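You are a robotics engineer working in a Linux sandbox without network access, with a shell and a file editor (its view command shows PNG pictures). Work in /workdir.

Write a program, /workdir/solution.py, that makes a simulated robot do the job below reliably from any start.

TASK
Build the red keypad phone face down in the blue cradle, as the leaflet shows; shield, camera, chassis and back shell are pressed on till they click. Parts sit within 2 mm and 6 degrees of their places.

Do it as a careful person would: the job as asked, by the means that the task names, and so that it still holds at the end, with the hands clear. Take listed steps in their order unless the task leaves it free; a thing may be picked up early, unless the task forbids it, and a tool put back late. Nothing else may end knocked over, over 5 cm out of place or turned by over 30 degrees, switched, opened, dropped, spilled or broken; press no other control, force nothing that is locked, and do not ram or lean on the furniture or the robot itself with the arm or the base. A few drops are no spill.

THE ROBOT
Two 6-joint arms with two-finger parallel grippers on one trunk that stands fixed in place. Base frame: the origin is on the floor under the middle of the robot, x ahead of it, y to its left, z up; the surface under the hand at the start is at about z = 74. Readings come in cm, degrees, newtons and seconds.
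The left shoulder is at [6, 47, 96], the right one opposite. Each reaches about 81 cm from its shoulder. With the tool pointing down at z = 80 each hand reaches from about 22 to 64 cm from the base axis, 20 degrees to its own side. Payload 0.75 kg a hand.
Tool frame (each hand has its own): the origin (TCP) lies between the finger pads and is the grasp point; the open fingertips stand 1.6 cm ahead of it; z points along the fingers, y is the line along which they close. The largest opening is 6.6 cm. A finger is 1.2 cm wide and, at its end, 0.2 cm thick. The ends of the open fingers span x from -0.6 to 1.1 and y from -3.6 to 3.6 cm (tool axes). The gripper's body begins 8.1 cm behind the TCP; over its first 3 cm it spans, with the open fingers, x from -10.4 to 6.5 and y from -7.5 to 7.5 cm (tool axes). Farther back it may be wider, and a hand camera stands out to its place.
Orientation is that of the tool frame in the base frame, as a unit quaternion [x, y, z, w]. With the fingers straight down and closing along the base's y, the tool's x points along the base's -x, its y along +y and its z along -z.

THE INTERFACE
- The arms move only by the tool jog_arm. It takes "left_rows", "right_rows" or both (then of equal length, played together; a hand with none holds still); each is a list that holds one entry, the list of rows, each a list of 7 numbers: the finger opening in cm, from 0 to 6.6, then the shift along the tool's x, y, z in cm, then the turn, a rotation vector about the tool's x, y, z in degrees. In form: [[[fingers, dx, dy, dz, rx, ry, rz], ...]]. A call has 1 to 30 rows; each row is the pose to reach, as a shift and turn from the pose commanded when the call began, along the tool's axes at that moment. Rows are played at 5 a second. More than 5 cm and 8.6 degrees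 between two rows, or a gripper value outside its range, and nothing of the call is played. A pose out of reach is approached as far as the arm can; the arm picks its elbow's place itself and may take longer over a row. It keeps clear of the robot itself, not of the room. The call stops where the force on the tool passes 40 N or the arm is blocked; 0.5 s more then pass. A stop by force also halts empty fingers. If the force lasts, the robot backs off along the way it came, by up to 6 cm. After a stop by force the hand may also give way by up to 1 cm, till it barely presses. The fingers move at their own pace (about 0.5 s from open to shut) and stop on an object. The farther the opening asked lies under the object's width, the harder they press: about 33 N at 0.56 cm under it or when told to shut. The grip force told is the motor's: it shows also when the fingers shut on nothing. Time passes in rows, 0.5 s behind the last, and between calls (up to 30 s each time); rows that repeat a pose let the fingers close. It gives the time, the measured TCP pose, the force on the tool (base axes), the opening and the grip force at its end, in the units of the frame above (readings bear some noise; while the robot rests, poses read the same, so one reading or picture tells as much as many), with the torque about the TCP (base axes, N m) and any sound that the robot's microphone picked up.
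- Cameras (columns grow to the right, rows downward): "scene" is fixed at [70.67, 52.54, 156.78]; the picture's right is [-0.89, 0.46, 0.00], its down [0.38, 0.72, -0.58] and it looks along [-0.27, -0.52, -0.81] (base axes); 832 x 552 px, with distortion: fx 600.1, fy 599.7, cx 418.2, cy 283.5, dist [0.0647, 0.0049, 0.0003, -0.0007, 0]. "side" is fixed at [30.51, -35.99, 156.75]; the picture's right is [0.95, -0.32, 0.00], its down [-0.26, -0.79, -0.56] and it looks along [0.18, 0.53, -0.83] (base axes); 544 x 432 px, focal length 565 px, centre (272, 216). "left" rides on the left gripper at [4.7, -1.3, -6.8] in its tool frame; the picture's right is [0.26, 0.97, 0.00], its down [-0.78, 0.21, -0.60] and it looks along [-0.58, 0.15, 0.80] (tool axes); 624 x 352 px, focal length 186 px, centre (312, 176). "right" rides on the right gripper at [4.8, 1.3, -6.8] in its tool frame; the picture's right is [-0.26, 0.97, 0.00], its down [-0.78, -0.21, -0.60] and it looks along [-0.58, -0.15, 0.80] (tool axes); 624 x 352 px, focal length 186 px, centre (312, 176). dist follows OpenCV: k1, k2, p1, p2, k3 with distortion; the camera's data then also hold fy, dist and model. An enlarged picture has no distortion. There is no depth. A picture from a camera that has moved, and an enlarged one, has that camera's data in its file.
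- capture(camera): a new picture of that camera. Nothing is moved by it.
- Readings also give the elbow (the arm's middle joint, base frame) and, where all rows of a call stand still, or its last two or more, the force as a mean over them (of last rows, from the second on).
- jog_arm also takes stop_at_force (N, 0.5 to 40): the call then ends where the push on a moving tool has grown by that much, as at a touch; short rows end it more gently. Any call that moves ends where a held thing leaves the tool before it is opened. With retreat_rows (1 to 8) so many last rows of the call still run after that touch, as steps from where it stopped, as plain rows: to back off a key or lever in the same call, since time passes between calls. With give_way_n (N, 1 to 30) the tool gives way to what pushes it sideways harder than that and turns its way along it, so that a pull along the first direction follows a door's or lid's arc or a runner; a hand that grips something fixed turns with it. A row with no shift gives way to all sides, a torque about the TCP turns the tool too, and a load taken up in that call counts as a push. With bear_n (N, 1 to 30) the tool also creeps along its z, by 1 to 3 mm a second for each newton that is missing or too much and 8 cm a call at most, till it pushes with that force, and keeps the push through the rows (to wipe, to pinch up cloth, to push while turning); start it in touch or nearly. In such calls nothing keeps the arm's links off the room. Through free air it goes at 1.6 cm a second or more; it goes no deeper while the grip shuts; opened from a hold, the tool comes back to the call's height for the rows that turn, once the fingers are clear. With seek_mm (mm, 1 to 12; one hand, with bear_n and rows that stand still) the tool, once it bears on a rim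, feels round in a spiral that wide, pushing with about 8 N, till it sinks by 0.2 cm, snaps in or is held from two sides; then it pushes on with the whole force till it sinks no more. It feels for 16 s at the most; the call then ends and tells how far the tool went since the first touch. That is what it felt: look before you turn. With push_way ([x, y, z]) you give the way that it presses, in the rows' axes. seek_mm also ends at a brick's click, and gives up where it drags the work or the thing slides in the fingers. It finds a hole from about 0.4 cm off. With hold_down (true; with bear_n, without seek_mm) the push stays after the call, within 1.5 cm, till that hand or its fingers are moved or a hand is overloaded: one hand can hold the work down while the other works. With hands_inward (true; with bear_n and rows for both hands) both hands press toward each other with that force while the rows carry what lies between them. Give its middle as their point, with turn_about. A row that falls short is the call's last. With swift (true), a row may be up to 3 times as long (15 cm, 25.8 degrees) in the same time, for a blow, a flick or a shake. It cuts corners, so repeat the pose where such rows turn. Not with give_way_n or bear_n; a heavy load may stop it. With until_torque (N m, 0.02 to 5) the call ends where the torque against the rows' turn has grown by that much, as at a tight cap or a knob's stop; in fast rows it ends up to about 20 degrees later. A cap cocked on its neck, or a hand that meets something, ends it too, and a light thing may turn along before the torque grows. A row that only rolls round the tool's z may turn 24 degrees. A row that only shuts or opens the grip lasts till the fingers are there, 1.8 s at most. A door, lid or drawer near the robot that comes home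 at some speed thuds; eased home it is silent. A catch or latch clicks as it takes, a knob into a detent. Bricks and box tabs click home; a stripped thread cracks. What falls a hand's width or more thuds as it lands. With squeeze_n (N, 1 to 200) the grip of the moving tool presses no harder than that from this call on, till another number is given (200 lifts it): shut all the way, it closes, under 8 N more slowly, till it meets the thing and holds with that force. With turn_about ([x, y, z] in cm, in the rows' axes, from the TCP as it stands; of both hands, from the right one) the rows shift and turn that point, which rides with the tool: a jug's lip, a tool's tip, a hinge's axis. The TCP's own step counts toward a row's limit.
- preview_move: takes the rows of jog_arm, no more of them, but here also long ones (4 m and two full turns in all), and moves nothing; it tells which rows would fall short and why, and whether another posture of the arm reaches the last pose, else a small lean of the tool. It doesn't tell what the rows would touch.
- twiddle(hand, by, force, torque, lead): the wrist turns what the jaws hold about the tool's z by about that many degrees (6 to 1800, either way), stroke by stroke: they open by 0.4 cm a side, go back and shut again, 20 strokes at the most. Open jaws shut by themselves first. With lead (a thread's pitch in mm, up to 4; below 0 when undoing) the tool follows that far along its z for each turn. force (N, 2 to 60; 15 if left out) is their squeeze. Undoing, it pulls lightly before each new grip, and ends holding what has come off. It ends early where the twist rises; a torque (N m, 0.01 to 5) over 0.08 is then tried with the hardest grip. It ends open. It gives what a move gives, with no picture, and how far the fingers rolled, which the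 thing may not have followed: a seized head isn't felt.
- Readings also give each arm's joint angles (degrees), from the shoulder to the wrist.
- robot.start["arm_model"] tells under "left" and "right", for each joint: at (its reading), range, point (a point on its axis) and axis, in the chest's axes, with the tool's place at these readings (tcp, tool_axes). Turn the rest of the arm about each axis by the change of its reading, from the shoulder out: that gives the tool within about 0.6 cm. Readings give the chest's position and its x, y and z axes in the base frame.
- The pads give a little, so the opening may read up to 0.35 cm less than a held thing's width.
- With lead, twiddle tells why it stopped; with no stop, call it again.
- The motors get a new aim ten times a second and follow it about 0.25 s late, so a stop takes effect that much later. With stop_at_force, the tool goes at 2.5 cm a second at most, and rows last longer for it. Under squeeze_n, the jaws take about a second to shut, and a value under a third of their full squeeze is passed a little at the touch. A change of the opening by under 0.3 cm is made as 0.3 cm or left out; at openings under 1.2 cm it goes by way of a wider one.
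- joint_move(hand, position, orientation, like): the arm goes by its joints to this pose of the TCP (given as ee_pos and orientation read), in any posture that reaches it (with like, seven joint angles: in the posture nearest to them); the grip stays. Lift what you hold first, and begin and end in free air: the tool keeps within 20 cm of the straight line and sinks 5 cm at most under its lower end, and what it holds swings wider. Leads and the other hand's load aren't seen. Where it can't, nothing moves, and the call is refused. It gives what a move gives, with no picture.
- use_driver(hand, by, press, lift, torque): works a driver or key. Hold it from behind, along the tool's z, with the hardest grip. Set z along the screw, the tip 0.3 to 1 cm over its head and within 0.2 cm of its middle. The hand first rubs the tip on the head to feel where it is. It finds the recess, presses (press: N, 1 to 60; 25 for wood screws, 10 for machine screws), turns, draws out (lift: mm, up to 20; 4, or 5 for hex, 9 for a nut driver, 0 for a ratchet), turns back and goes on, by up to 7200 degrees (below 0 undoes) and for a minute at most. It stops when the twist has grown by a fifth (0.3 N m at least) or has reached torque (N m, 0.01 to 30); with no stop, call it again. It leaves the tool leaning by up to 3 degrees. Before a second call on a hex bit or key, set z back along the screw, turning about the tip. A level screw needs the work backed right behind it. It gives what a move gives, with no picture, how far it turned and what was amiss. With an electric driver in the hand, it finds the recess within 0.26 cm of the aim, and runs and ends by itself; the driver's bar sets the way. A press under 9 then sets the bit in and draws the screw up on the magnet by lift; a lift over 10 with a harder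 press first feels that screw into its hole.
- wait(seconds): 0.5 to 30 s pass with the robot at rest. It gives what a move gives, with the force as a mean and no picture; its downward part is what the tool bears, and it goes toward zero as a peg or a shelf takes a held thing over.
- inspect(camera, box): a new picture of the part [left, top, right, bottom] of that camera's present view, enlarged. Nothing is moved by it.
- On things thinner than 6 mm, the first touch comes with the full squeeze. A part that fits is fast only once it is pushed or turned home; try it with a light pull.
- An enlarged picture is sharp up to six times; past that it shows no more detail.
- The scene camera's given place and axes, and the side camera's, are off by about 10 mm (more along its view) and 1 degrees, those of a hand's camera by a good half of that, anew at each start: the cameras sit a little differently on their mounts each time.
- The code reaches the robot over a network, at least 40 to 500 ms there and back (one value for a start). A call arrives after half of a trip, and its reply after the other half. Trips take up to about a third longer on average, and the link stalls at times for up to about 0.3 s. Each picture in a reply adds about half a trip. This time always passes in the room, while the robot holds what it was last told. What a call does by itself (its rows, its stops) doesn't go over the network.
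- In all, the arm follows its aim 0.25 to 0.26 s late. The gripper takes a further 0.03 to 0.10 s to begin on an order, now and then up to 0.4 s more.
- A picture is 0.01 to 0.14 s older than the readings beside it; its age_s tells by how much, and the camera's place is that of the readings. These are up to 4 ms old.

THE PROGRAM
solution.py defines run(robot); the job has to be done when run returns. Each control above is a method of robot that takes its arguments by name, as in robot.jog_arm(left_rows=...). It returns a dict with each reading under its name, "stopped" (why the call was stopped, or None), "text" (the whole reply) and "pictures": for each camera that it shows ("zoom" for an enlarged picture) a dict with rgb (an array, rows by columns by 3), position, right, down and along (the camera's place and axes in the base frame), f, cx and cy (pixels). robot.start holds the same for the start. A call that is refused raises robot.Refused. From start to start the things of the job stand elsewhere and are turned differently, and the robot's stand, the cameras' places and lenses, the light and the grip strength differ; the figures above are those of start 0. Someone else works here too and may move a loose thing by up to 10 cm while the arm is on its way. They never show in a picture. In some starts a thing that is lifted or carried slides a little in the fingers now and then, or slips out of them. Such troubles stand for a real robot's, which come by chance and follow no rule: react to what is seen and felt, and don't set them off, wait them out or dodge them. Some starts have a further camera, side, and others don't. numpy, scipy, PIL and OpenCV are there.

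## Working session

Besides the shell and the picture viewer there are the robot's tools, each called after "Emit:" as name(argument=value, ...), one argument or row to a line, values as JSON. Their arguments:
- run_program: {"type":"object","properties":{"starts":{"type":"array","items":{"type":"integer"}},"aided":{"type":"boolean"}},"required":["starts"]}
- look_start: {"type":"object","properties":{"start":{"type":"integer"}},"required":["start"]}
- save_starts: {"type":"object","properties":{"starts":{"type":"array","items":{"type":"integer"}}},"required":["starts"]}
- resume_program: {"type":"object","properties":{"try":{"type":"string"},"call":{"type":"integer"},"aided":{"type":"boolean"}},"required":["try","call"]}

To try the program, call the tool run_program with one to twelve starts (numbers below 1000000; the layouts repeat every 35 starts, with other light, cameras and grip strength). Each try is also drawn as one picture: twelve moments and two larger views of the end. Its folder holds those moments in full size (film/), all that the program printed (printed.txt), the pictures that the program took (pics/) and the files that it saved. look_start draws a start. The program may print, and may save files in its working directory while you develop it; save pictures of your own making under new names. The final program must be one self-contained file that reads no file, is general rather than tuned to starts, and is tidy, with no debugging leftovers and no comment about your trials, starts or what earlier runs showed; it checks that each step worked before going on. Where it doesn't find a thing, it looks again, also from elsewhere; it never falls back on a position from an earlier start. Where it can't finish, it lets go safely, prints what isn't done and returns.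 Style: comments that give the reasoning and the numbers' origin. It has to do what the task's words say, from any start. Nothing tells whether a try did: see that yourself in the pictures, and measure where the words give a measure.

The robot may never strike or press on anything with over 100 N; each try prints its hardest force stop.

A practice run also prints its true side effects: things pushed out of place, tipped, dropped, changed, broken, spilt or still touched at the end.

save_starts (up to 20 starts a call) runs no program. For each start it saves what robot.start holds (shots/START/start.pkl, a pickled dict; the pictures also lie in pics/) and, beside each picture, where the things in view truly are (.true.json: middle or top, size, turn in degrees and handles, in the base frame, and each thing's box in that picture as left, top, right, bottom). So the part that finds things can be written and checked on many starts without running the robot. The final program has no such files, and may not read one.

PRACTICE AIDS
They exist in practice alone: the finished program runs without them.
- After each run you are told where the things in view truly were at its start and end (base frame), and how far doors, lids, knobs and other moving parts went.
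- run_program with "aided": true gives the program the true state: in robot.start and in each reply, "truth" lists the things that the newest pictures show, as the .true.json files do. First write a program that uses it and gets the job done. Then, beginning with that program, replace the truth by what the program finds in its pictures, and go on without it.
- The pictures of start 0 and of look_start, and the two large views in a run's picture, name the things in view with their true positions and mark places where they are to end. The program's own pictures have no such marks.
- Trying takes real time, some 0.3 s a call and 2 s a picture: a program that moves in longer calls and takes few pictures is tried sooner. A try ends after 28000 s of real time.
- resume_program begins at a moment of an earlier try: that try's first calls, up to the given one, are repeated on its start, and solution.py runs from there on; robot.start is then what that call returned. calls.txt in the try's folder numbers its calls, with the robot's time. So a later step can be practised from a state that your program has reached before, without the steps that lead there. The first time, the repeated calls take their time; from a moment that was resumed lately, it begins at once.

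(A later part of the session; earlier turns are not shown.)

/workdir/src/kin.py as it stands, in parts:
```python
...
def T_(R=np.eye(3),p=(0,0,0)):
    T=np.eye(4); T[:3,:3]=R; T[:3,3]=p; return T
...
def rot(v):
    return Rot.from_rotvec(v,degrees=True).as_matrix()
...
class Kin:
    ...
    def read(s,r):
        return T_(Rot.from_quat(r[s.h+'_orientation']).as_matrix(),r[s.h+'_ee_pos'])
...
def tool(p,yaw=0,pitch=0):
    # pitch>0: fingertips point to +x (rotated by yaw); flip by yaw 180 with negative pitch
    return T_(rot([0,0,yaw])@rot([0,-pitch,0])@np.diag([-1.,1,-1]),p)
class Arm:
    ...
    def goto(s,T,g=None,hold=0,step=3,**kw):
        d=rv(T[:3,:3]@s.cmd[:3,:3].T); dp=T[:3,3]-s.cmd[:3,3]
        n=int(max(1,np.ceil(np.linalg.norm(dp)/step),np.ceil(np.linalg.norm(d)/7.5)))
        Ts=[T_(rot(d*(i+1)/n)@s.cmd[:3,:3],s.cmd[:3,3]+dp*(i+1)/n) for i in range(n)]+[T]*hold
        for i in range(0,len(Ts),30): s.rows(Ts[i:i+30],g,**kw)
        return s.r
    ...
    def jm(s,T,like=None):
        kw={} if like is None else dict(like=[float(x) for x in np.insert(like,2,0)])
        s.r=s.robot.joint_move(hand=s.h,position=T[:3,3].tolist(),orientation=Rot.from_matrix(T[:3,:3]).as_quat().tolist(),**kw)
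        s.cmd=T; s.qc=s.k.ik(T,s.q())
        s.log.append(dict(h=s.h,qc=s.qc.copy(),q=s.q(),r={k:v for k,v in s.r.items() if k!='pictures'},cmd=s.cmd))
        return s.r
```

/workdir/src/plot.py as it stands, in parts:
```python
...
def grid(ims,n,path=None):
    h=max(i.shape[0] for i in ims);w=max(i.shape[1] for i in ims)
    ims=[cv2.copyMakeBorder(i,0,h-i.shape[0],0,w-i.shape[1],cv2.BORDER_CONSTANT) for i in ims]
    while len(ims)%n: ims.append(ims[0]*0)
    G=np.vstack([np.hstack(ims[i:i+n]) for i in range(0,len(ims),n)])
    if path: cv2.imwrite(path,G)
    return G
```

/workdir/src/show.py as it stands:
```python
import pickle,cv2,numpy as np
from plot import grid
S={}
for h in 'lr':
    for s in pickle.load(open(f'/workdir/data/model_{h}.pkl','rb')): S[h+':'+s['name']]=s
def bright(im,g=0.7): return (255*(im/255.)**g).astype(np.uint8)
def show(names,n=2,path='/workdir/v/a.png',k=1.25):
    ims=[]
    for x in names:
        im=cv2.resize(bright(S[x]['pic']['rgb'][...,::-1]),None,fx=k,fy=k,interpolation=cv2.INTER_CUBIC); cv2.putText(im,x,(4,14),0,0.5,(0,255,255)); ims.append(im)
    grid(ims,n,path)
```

View /workdir/v/a.png

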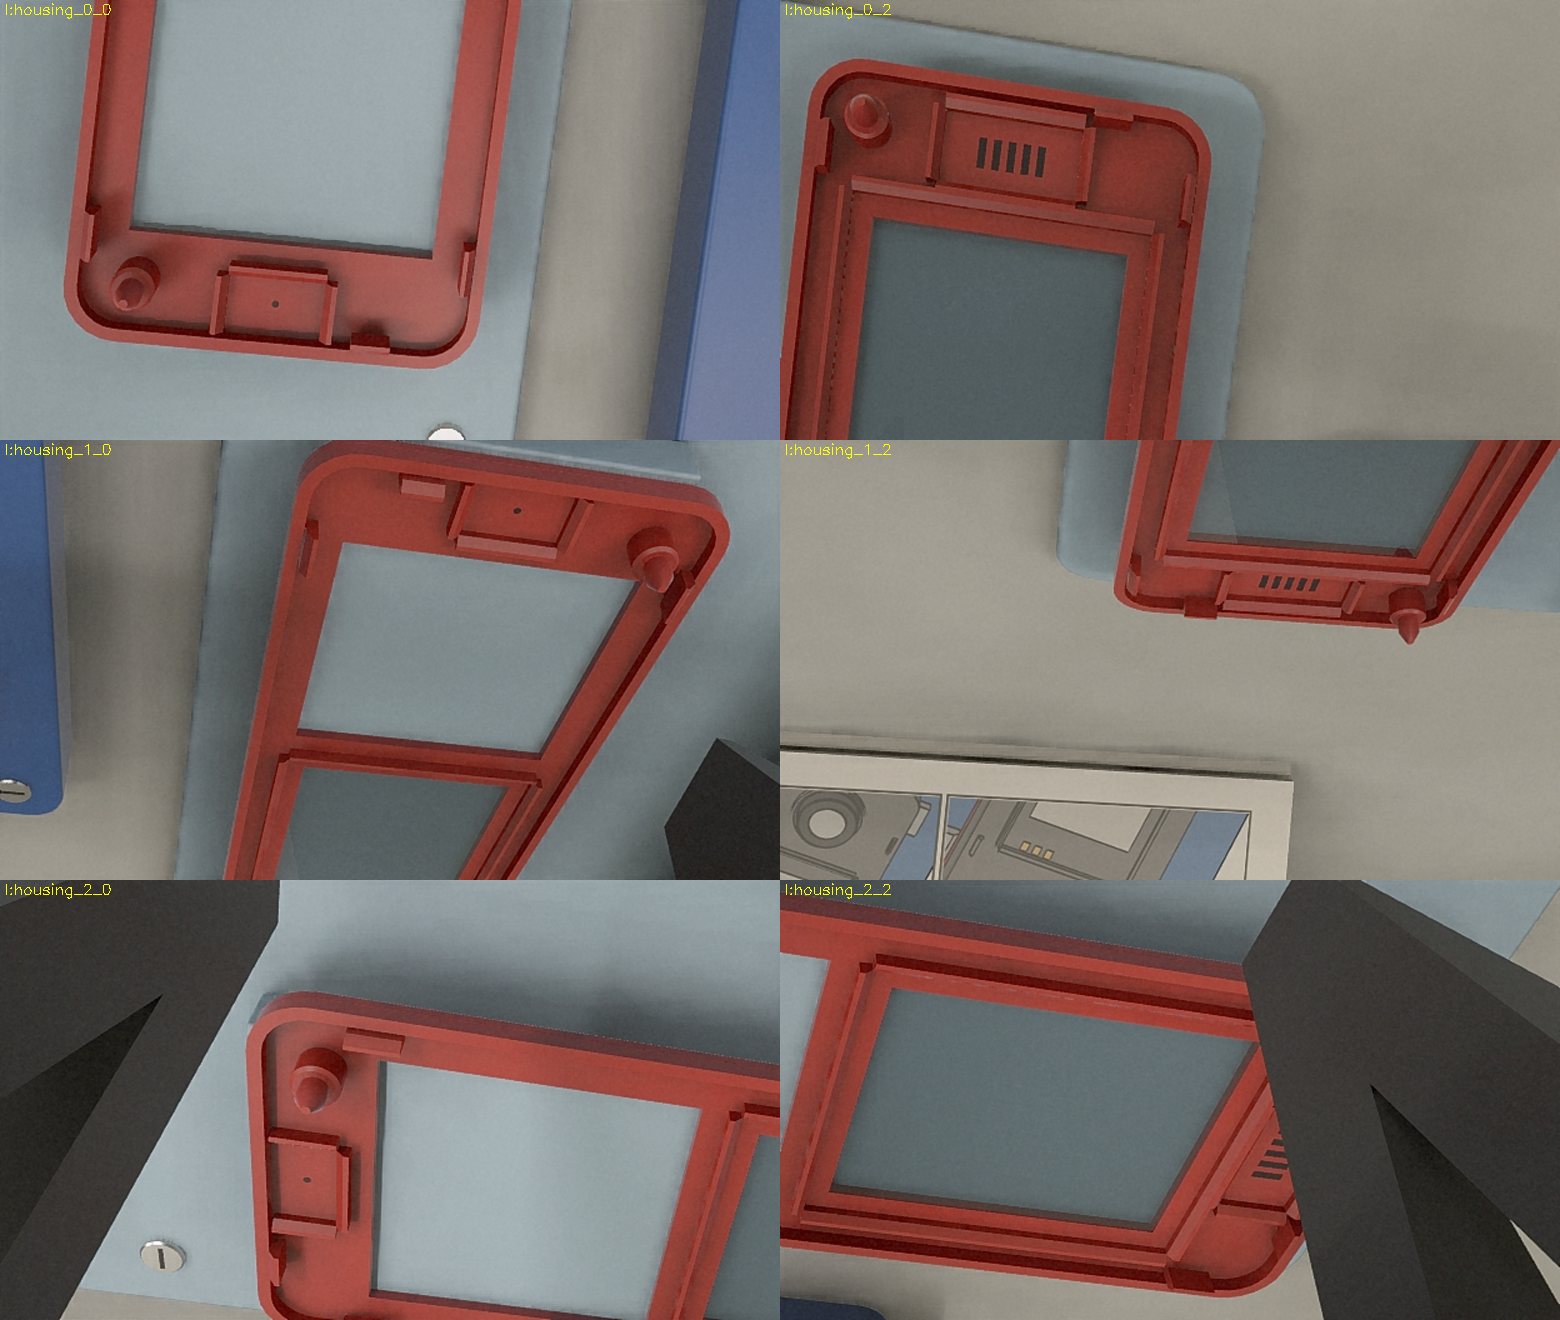

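View /workdir/v/b.png

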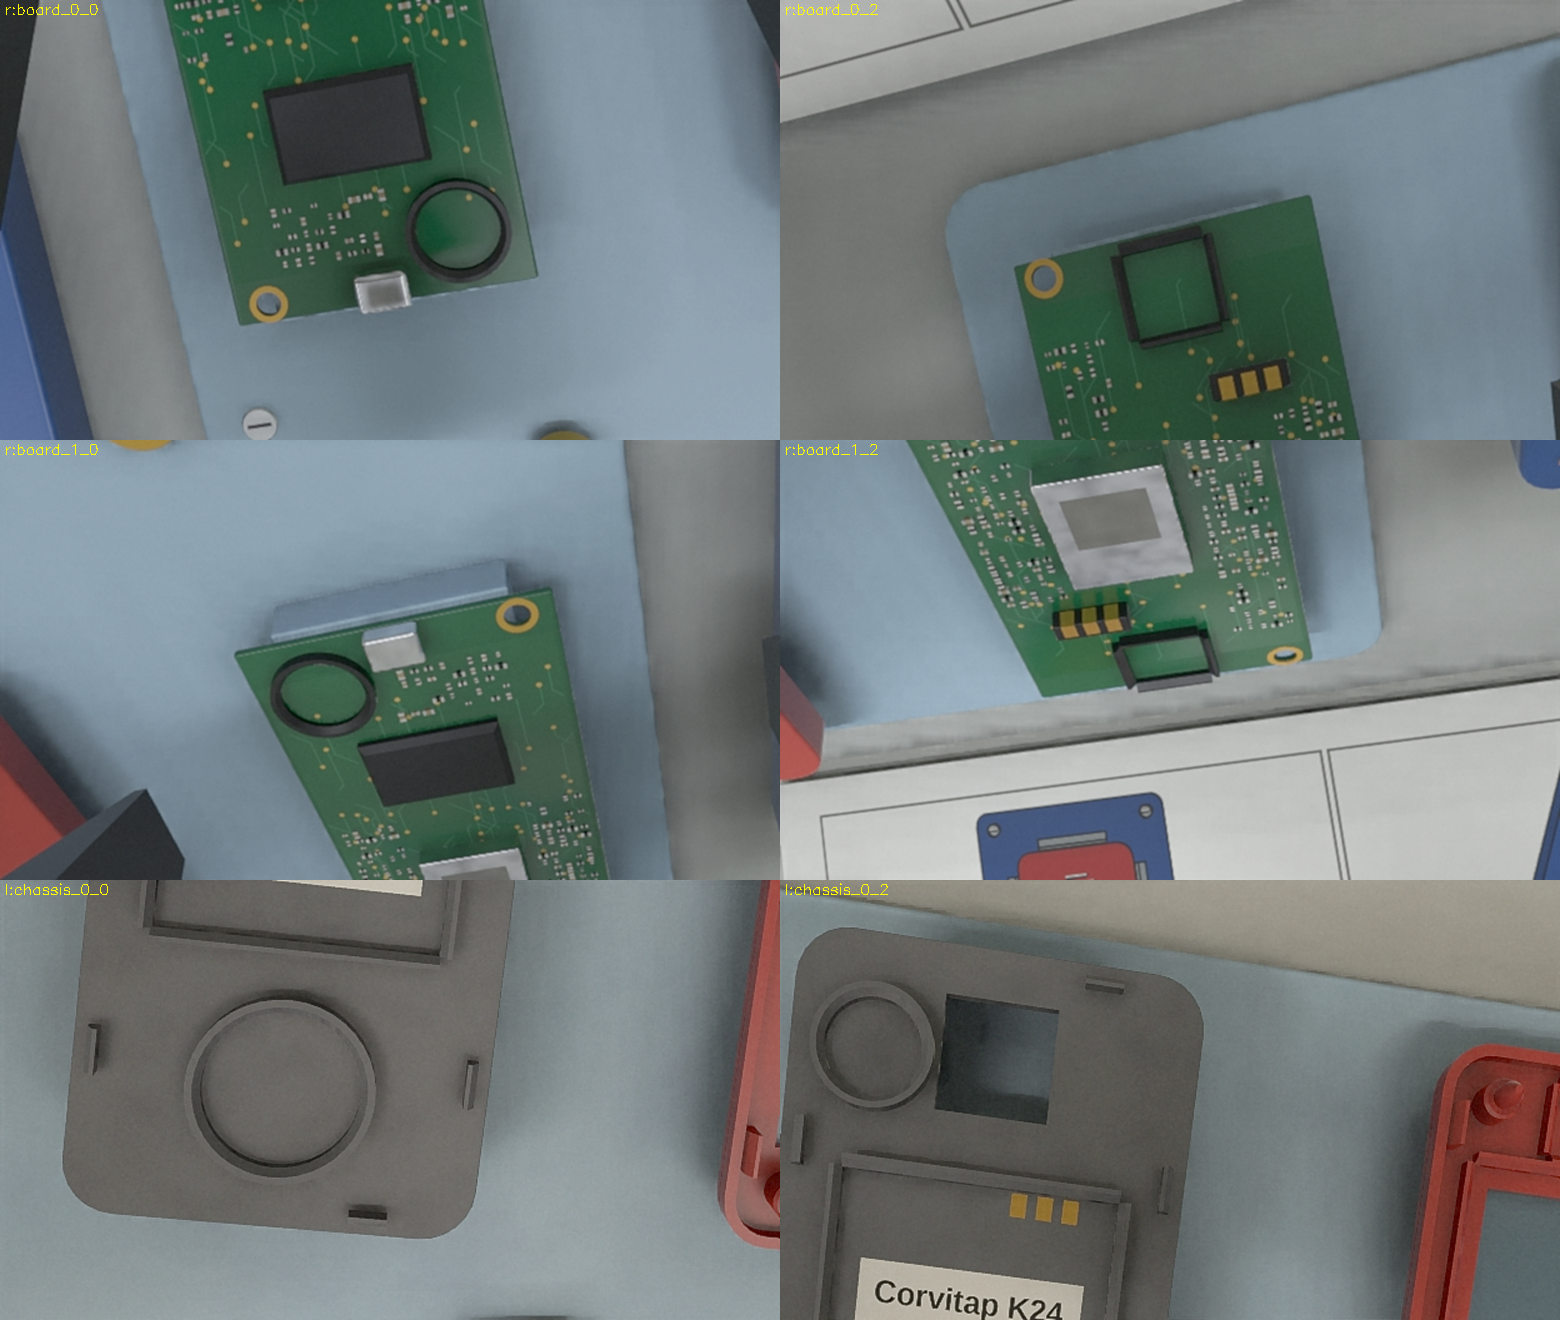

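```bash
cd /workdir/src; python3 -c "
from show import *
import show as sh
ims=[]
for n in ['l:speaker','l:lamp','l:ear','r:camera','r:mic','r:buzzer','r:shield']:
    for v in range(3):
        im=S[f'{n}_{v}_1']['pic']['rgb'][:,72:552,::-1]; ims.append(bright(im))
grid(ims[:12],3,'/workdir/v/a.png'); 
for n in ['l:display','l:keypad','r:battery']:
    for v in range(3):
        im=S[f'{n}_{v}_1']['pic']['rgb'][:,72:552,::-1]; ims.append(bright(im))
grid(ims[12:],4,'/workdir/v/b.png')
"
```

```text
(no output)
```

View /workdir/v/a.png

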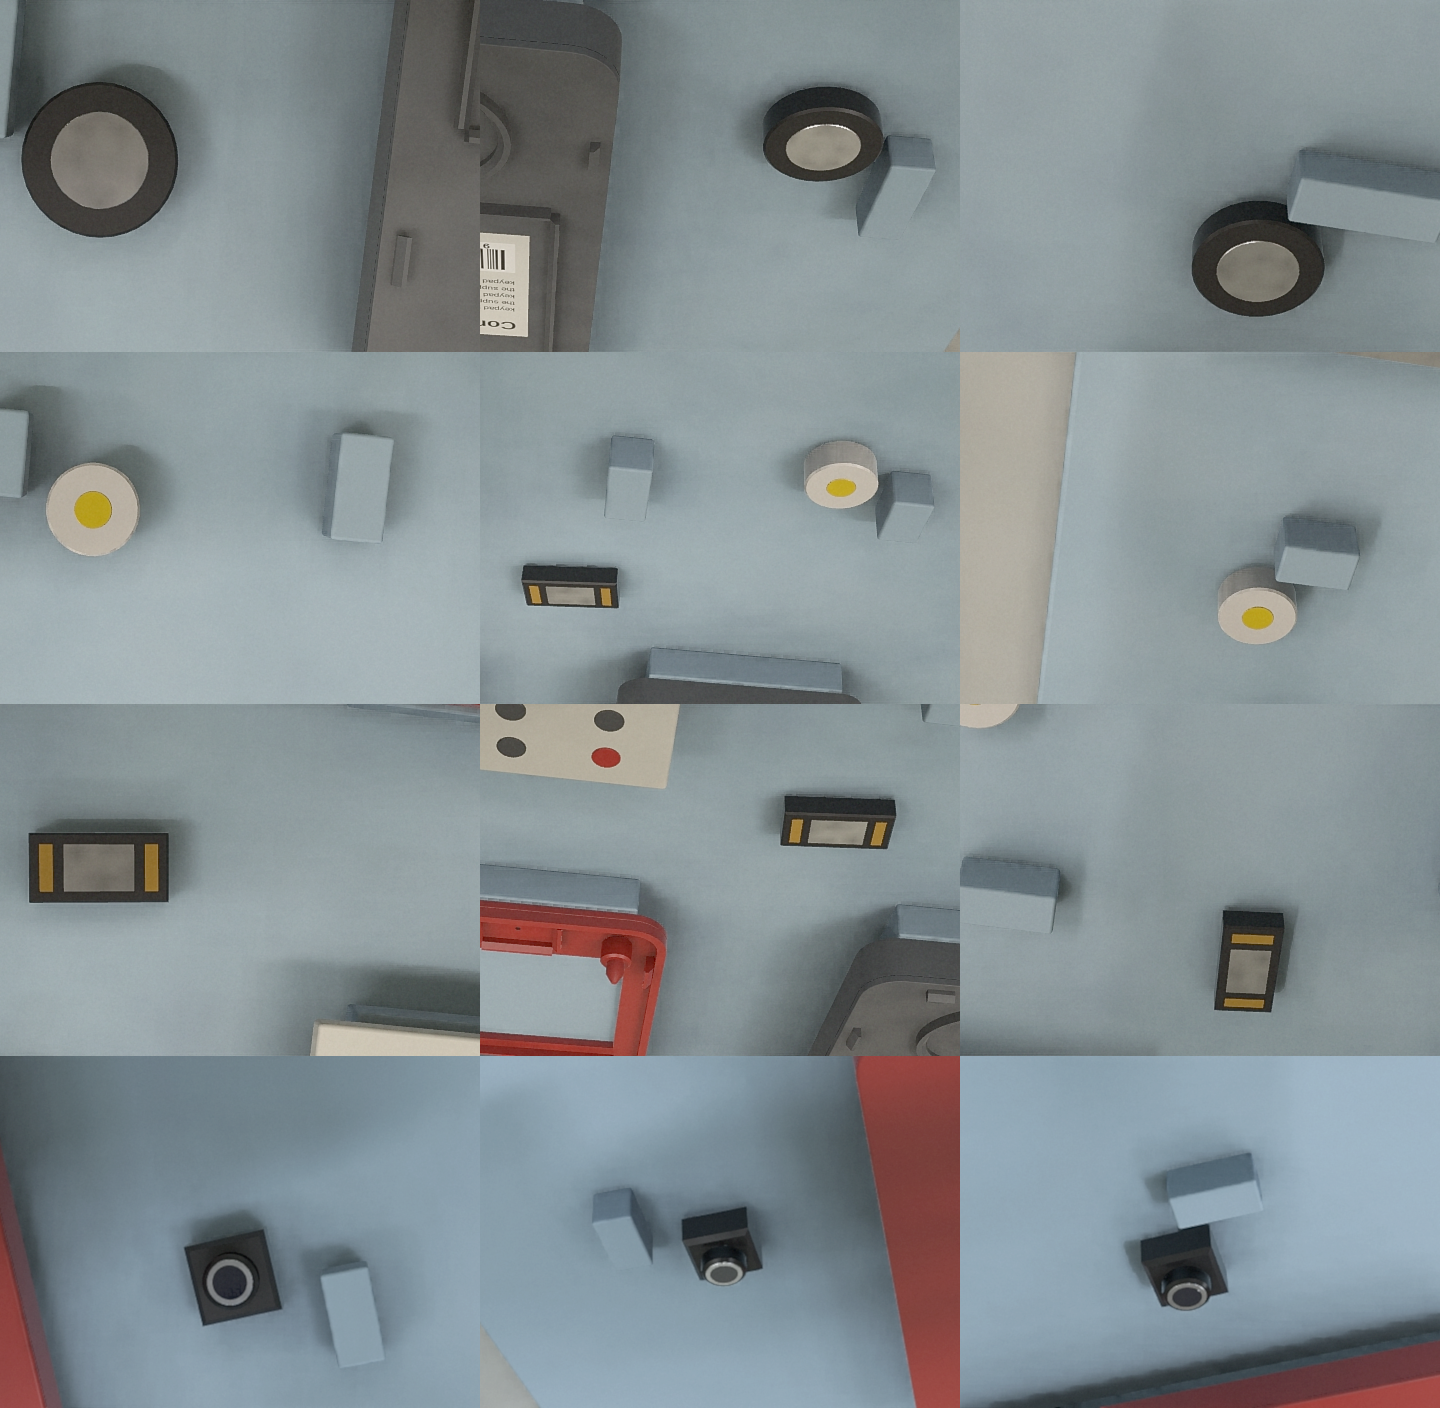

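View /workdir/v/b.png

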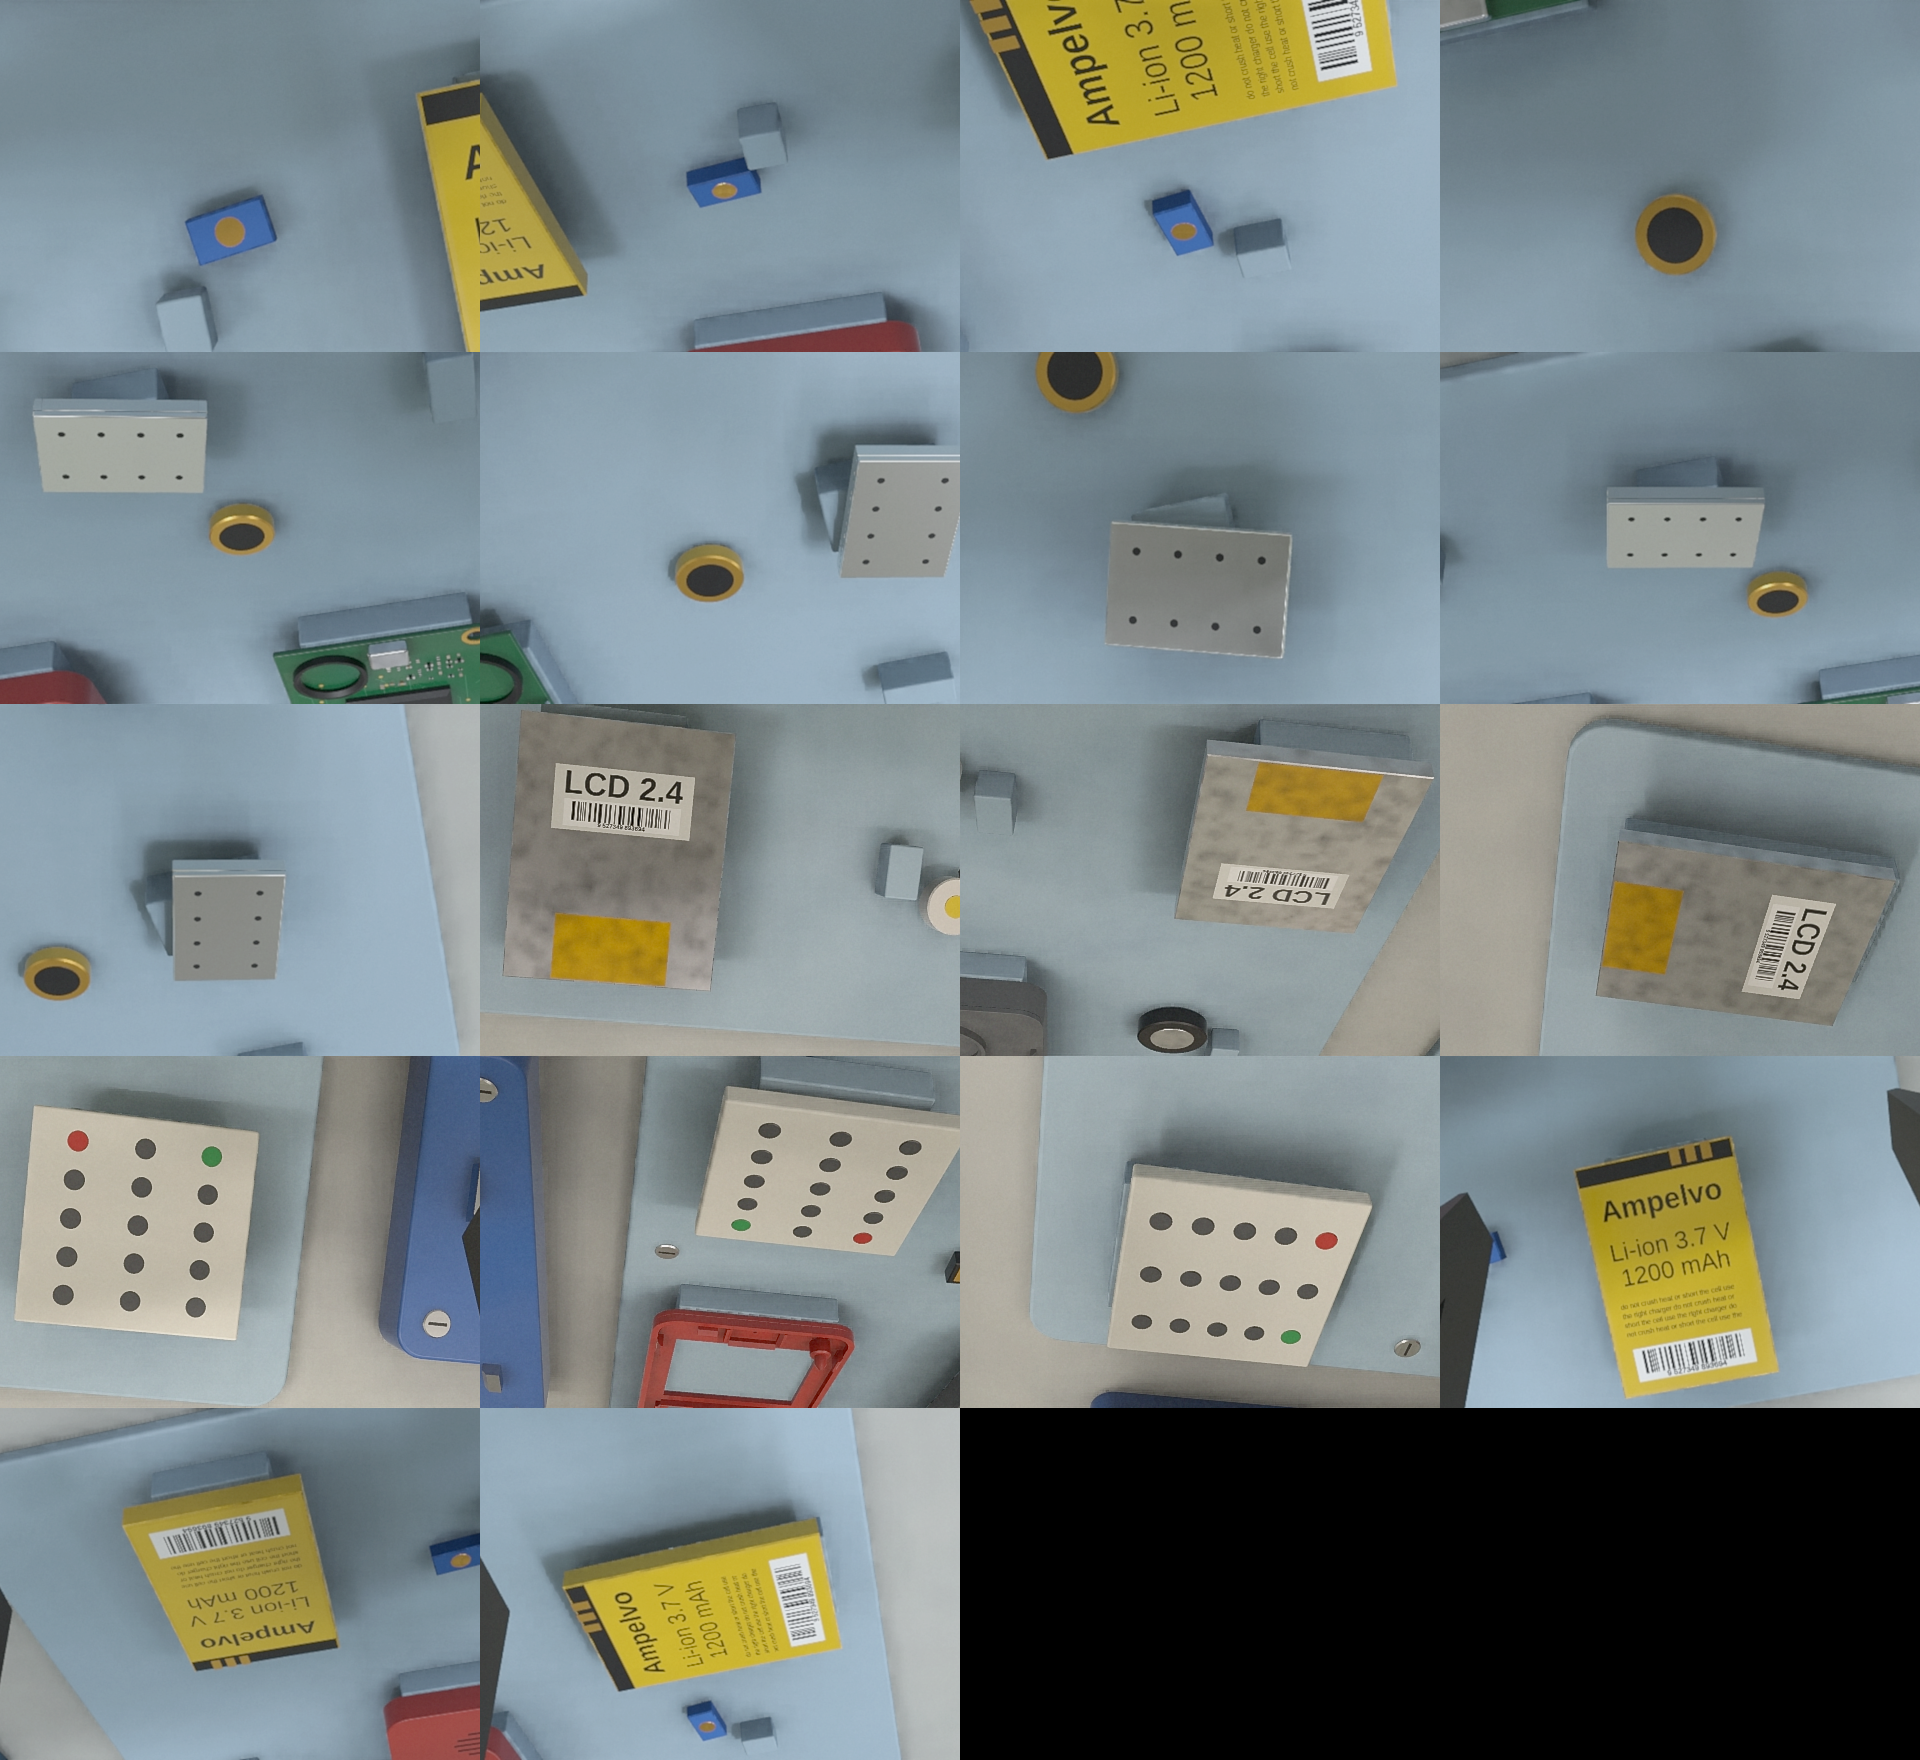

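```bash
cd /workdir
cat > solution.py <<'E'
import sys,pickle,time
sys.path.insert(0,'/workdir/src')
from kin import *
def run(robot):
    log=[]; shots=[]
    A={h:Arm(robot,h,log) for h in ('left','right')}
    for h,sg in (('left',1),('right',-1)):
        a=A[h]
        a.jm(tool([27,sg*22,81],180,-25) if 0 else tool([31,sg*14,80],0,-15))
        for g in (6.6,5,3.5,2,1,0):
            a.goto(a.cmd,g=g,hold=4)
            r=robot.capture(camera=h); shots.append(dict(name=f'{h}_{g}_full',pic=r['pictures'][h],g=a.r[h+'_finger_gap'],T=a.k.read(a.r)))
            r=robot.inspect(camera=h,box=[208,100,416,217]); shots.append(dict(name=f'{h}_{g}_zoom',pic=r['pictures']['zoom'],g=a.r[h+'_finger_gap'],T=a.k.read(a.r)))
        a.jm(tool([25,sg*42,102]))
    a=A['right']; c=robot.start['pictures']['side']
    P=c['position']+c['along']*42
    def look(name):
        T=a.k.read(a.r); d=T[:3,3]-c['position']; z=d@c['along']; u=c['cx']+c['f']*(d@c['right'])/z; v=c['cy']+c['f']*(d@c['down'])/z
        for k,w in enumerate((40,190)):
            r=robot.inspect(camera='side',box=[int(u-w*1.26),int(v-w),int(u+w*1.26),int(v+w)]); shots.append(dict(name=f'{name}_{k}',pic=r['pictures']['zoom'],g=a.r['right_finger_gap'],T=T))
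    L=c['along']; z=np.array([0.55,0.83,0]); z-=L*(z@L); z/=np.linalg.norm(z)
    z=np.array([0.9,0.3,0.]); z-=L*(z@L); z/=np.linalg.norm(z)
    for name,R in (('y',np.c_[np.cross(L,z),L,z]),('x',np.c_[L,np.cross(z,L),z]),('d',np.c_[L,np.cross(z,L),z]@rot([0,0,50]))):
        try:
            a.jm(T_(R,P))
            for g in (0,1.5):
                a.goto(a.cmd,g=g,hold=4); look(f'{name}{g}')
        except Exception as e: print(name,e)
    pickle.dump(shots,open('shots.pkl','wb'))
E
```

```text
(no output)
```

Emit:
run_program(
  starts=[0],
)

```text
start 0: the program ran to its end; ended at 58 s after 61 calls; force stops 0; side effects: none; picture: runs/010_start0/film.png
truly, at the start (base frame, cm): front housing middle [53.0, 22.0, 75.6], turned -90.0 degrees; display module middle [40.3, 38.5, 75.3], turned -90.0 degrees; rubber keypad middle [40.5, 22.0, 75.4], turned -90.0 degrees; earpiece capsule middle [44.2, 27.2, 74.6], turned -84.0 degrees; blue microphone middle [39.7, -5.8, 74.6], turned -101.0 degrees; green main board middle [53.0, 2.0, 75.3], turned -90.0 degrees; brass buzzer motor middle [44.9, 3.8, 74.6], turned -85.0 degrees; round loudspeaker middle [49.7, 37.2, 74.7], turned -84.0 degrees; white torch lamp middle [39.9, 31.5, 74.7], turned -92.0 degrees; yellow battery middle [40.3, -12.4, 75.4], turned -86.0 degrees; processor shield middle [40.5, -1.3, 75.3], turned -90.0 degrees; camera module middle [54.1, -15.0, 74.9], turned -112.0 degrees; grey chassis middle [53.0, 31.0, 75.7], turned -90.0 degrees; red back shell middle [53.0, -7.0, 75.5], turned -90.0 degrees; stage clip middle [40.3, -26.0, 75.8], turned -90.0 degrees; microscope column middle [57.0, -24.8, 83.3], turned -90.0 degrees
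truly, at the end (base frame, cm): front housing middle [53.0, 22.0, 75.6], turned -90.0 degrees; display module middle [40.3, 38.5, 75.3], turned -90.0 degrees; rubber keypad middle [40.5, 22.0, 75.4], turned -90.0 degrees; earpiece capsule middle [44.2, 27.2, 74.6], turned -84.0 degrees; blue microphone middle [39.7, -5.8, 74.6], turned -101.0 degrees; green main board middle [53.0, 2.0, 75.3], turned -90.0 degrees; brass buzzer motor middle [44.9, 3.8, 74.6], turned -85.0 degrees; round loudspeaker middle [49.7, 37.2, 74.7], turned -84.0 degrees; white torch lamp middle [39.9, 31.5, 74.7], turned -92.0 degrees; yellow battery middle [40.3, -12.4, 75.4], turned -86.0 degrees; processor shield middle [40.5, -1.3, 75.3], turned -90.0 degrees; camera module middle [54.1, -15.0, 74.9], turned -112.0 degrees; grey chassis middle [53.0, 31.0, 75.7], turned -90.0 degrees; red back shell middle [53.0, -7.0, 75.5], turned -90.0 degrees; teal back cover middle [43.8, 65.5, 76.3], turned -90.0 degrees; smartphone frame middle [43.8, 65.5, 76.0], turned -90.0 degrees
```

```bash
cd /workdir; cp $(ls -d runs/* | tail -1)/shots.pkl data/model_f.pkl; cd src; sed -i "s/for h in 'lr'/for h in 'lrf'/" show.py; python3 -c "
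from show import *
print([(k,v['g']) for k,v in S.items() if k[0]=='f' and 'zoom' not in k])
show(['f:y0_0','f:x1.5_0','f:d1.5_0','f:y0_1','f:x1.5_1','f:d1.5_1'],3,k=1)
show(['f:left_6.6_full','f:left_2_full','f:left_2_zoom','f:left_0_zoom'],2,path='/workdir/v/b.png')
"
```

```text
[('f:left_6.6_full', 6.59), ('f:left_5_full', 5.0), ('f:left_3.5_full', 3.5), ('f:left_2_full', 1.99), ('f:left_1_full', 1.01), ('f:left_0_full', 0.0), ('f:right_6.6_full', 6.59), ('f:right_5_full', 5.0), ('f:right_3.5_full', 3.5), ('f:right_2_full', 1.99), ('f:right_1_full', 1.01), ('f:right_0_full', 0.0), ('f:y0_0', 0.0), ('f:y0_1', 0.0), ('f:y1.5_0', 1.5), ('f:y1.5_1', 1.5), ('f:x0_0', 0.0), ('f:x0_1', 0.0), ('f:x1.5_0', 1.5), ('f:x1.5_1', 1.5), ('f:d0_0', 0.0), ('f:d0_1', 0.0), ('f:d1.5_0', 1.5), ('f:d1.5_1', 1.5)]
```

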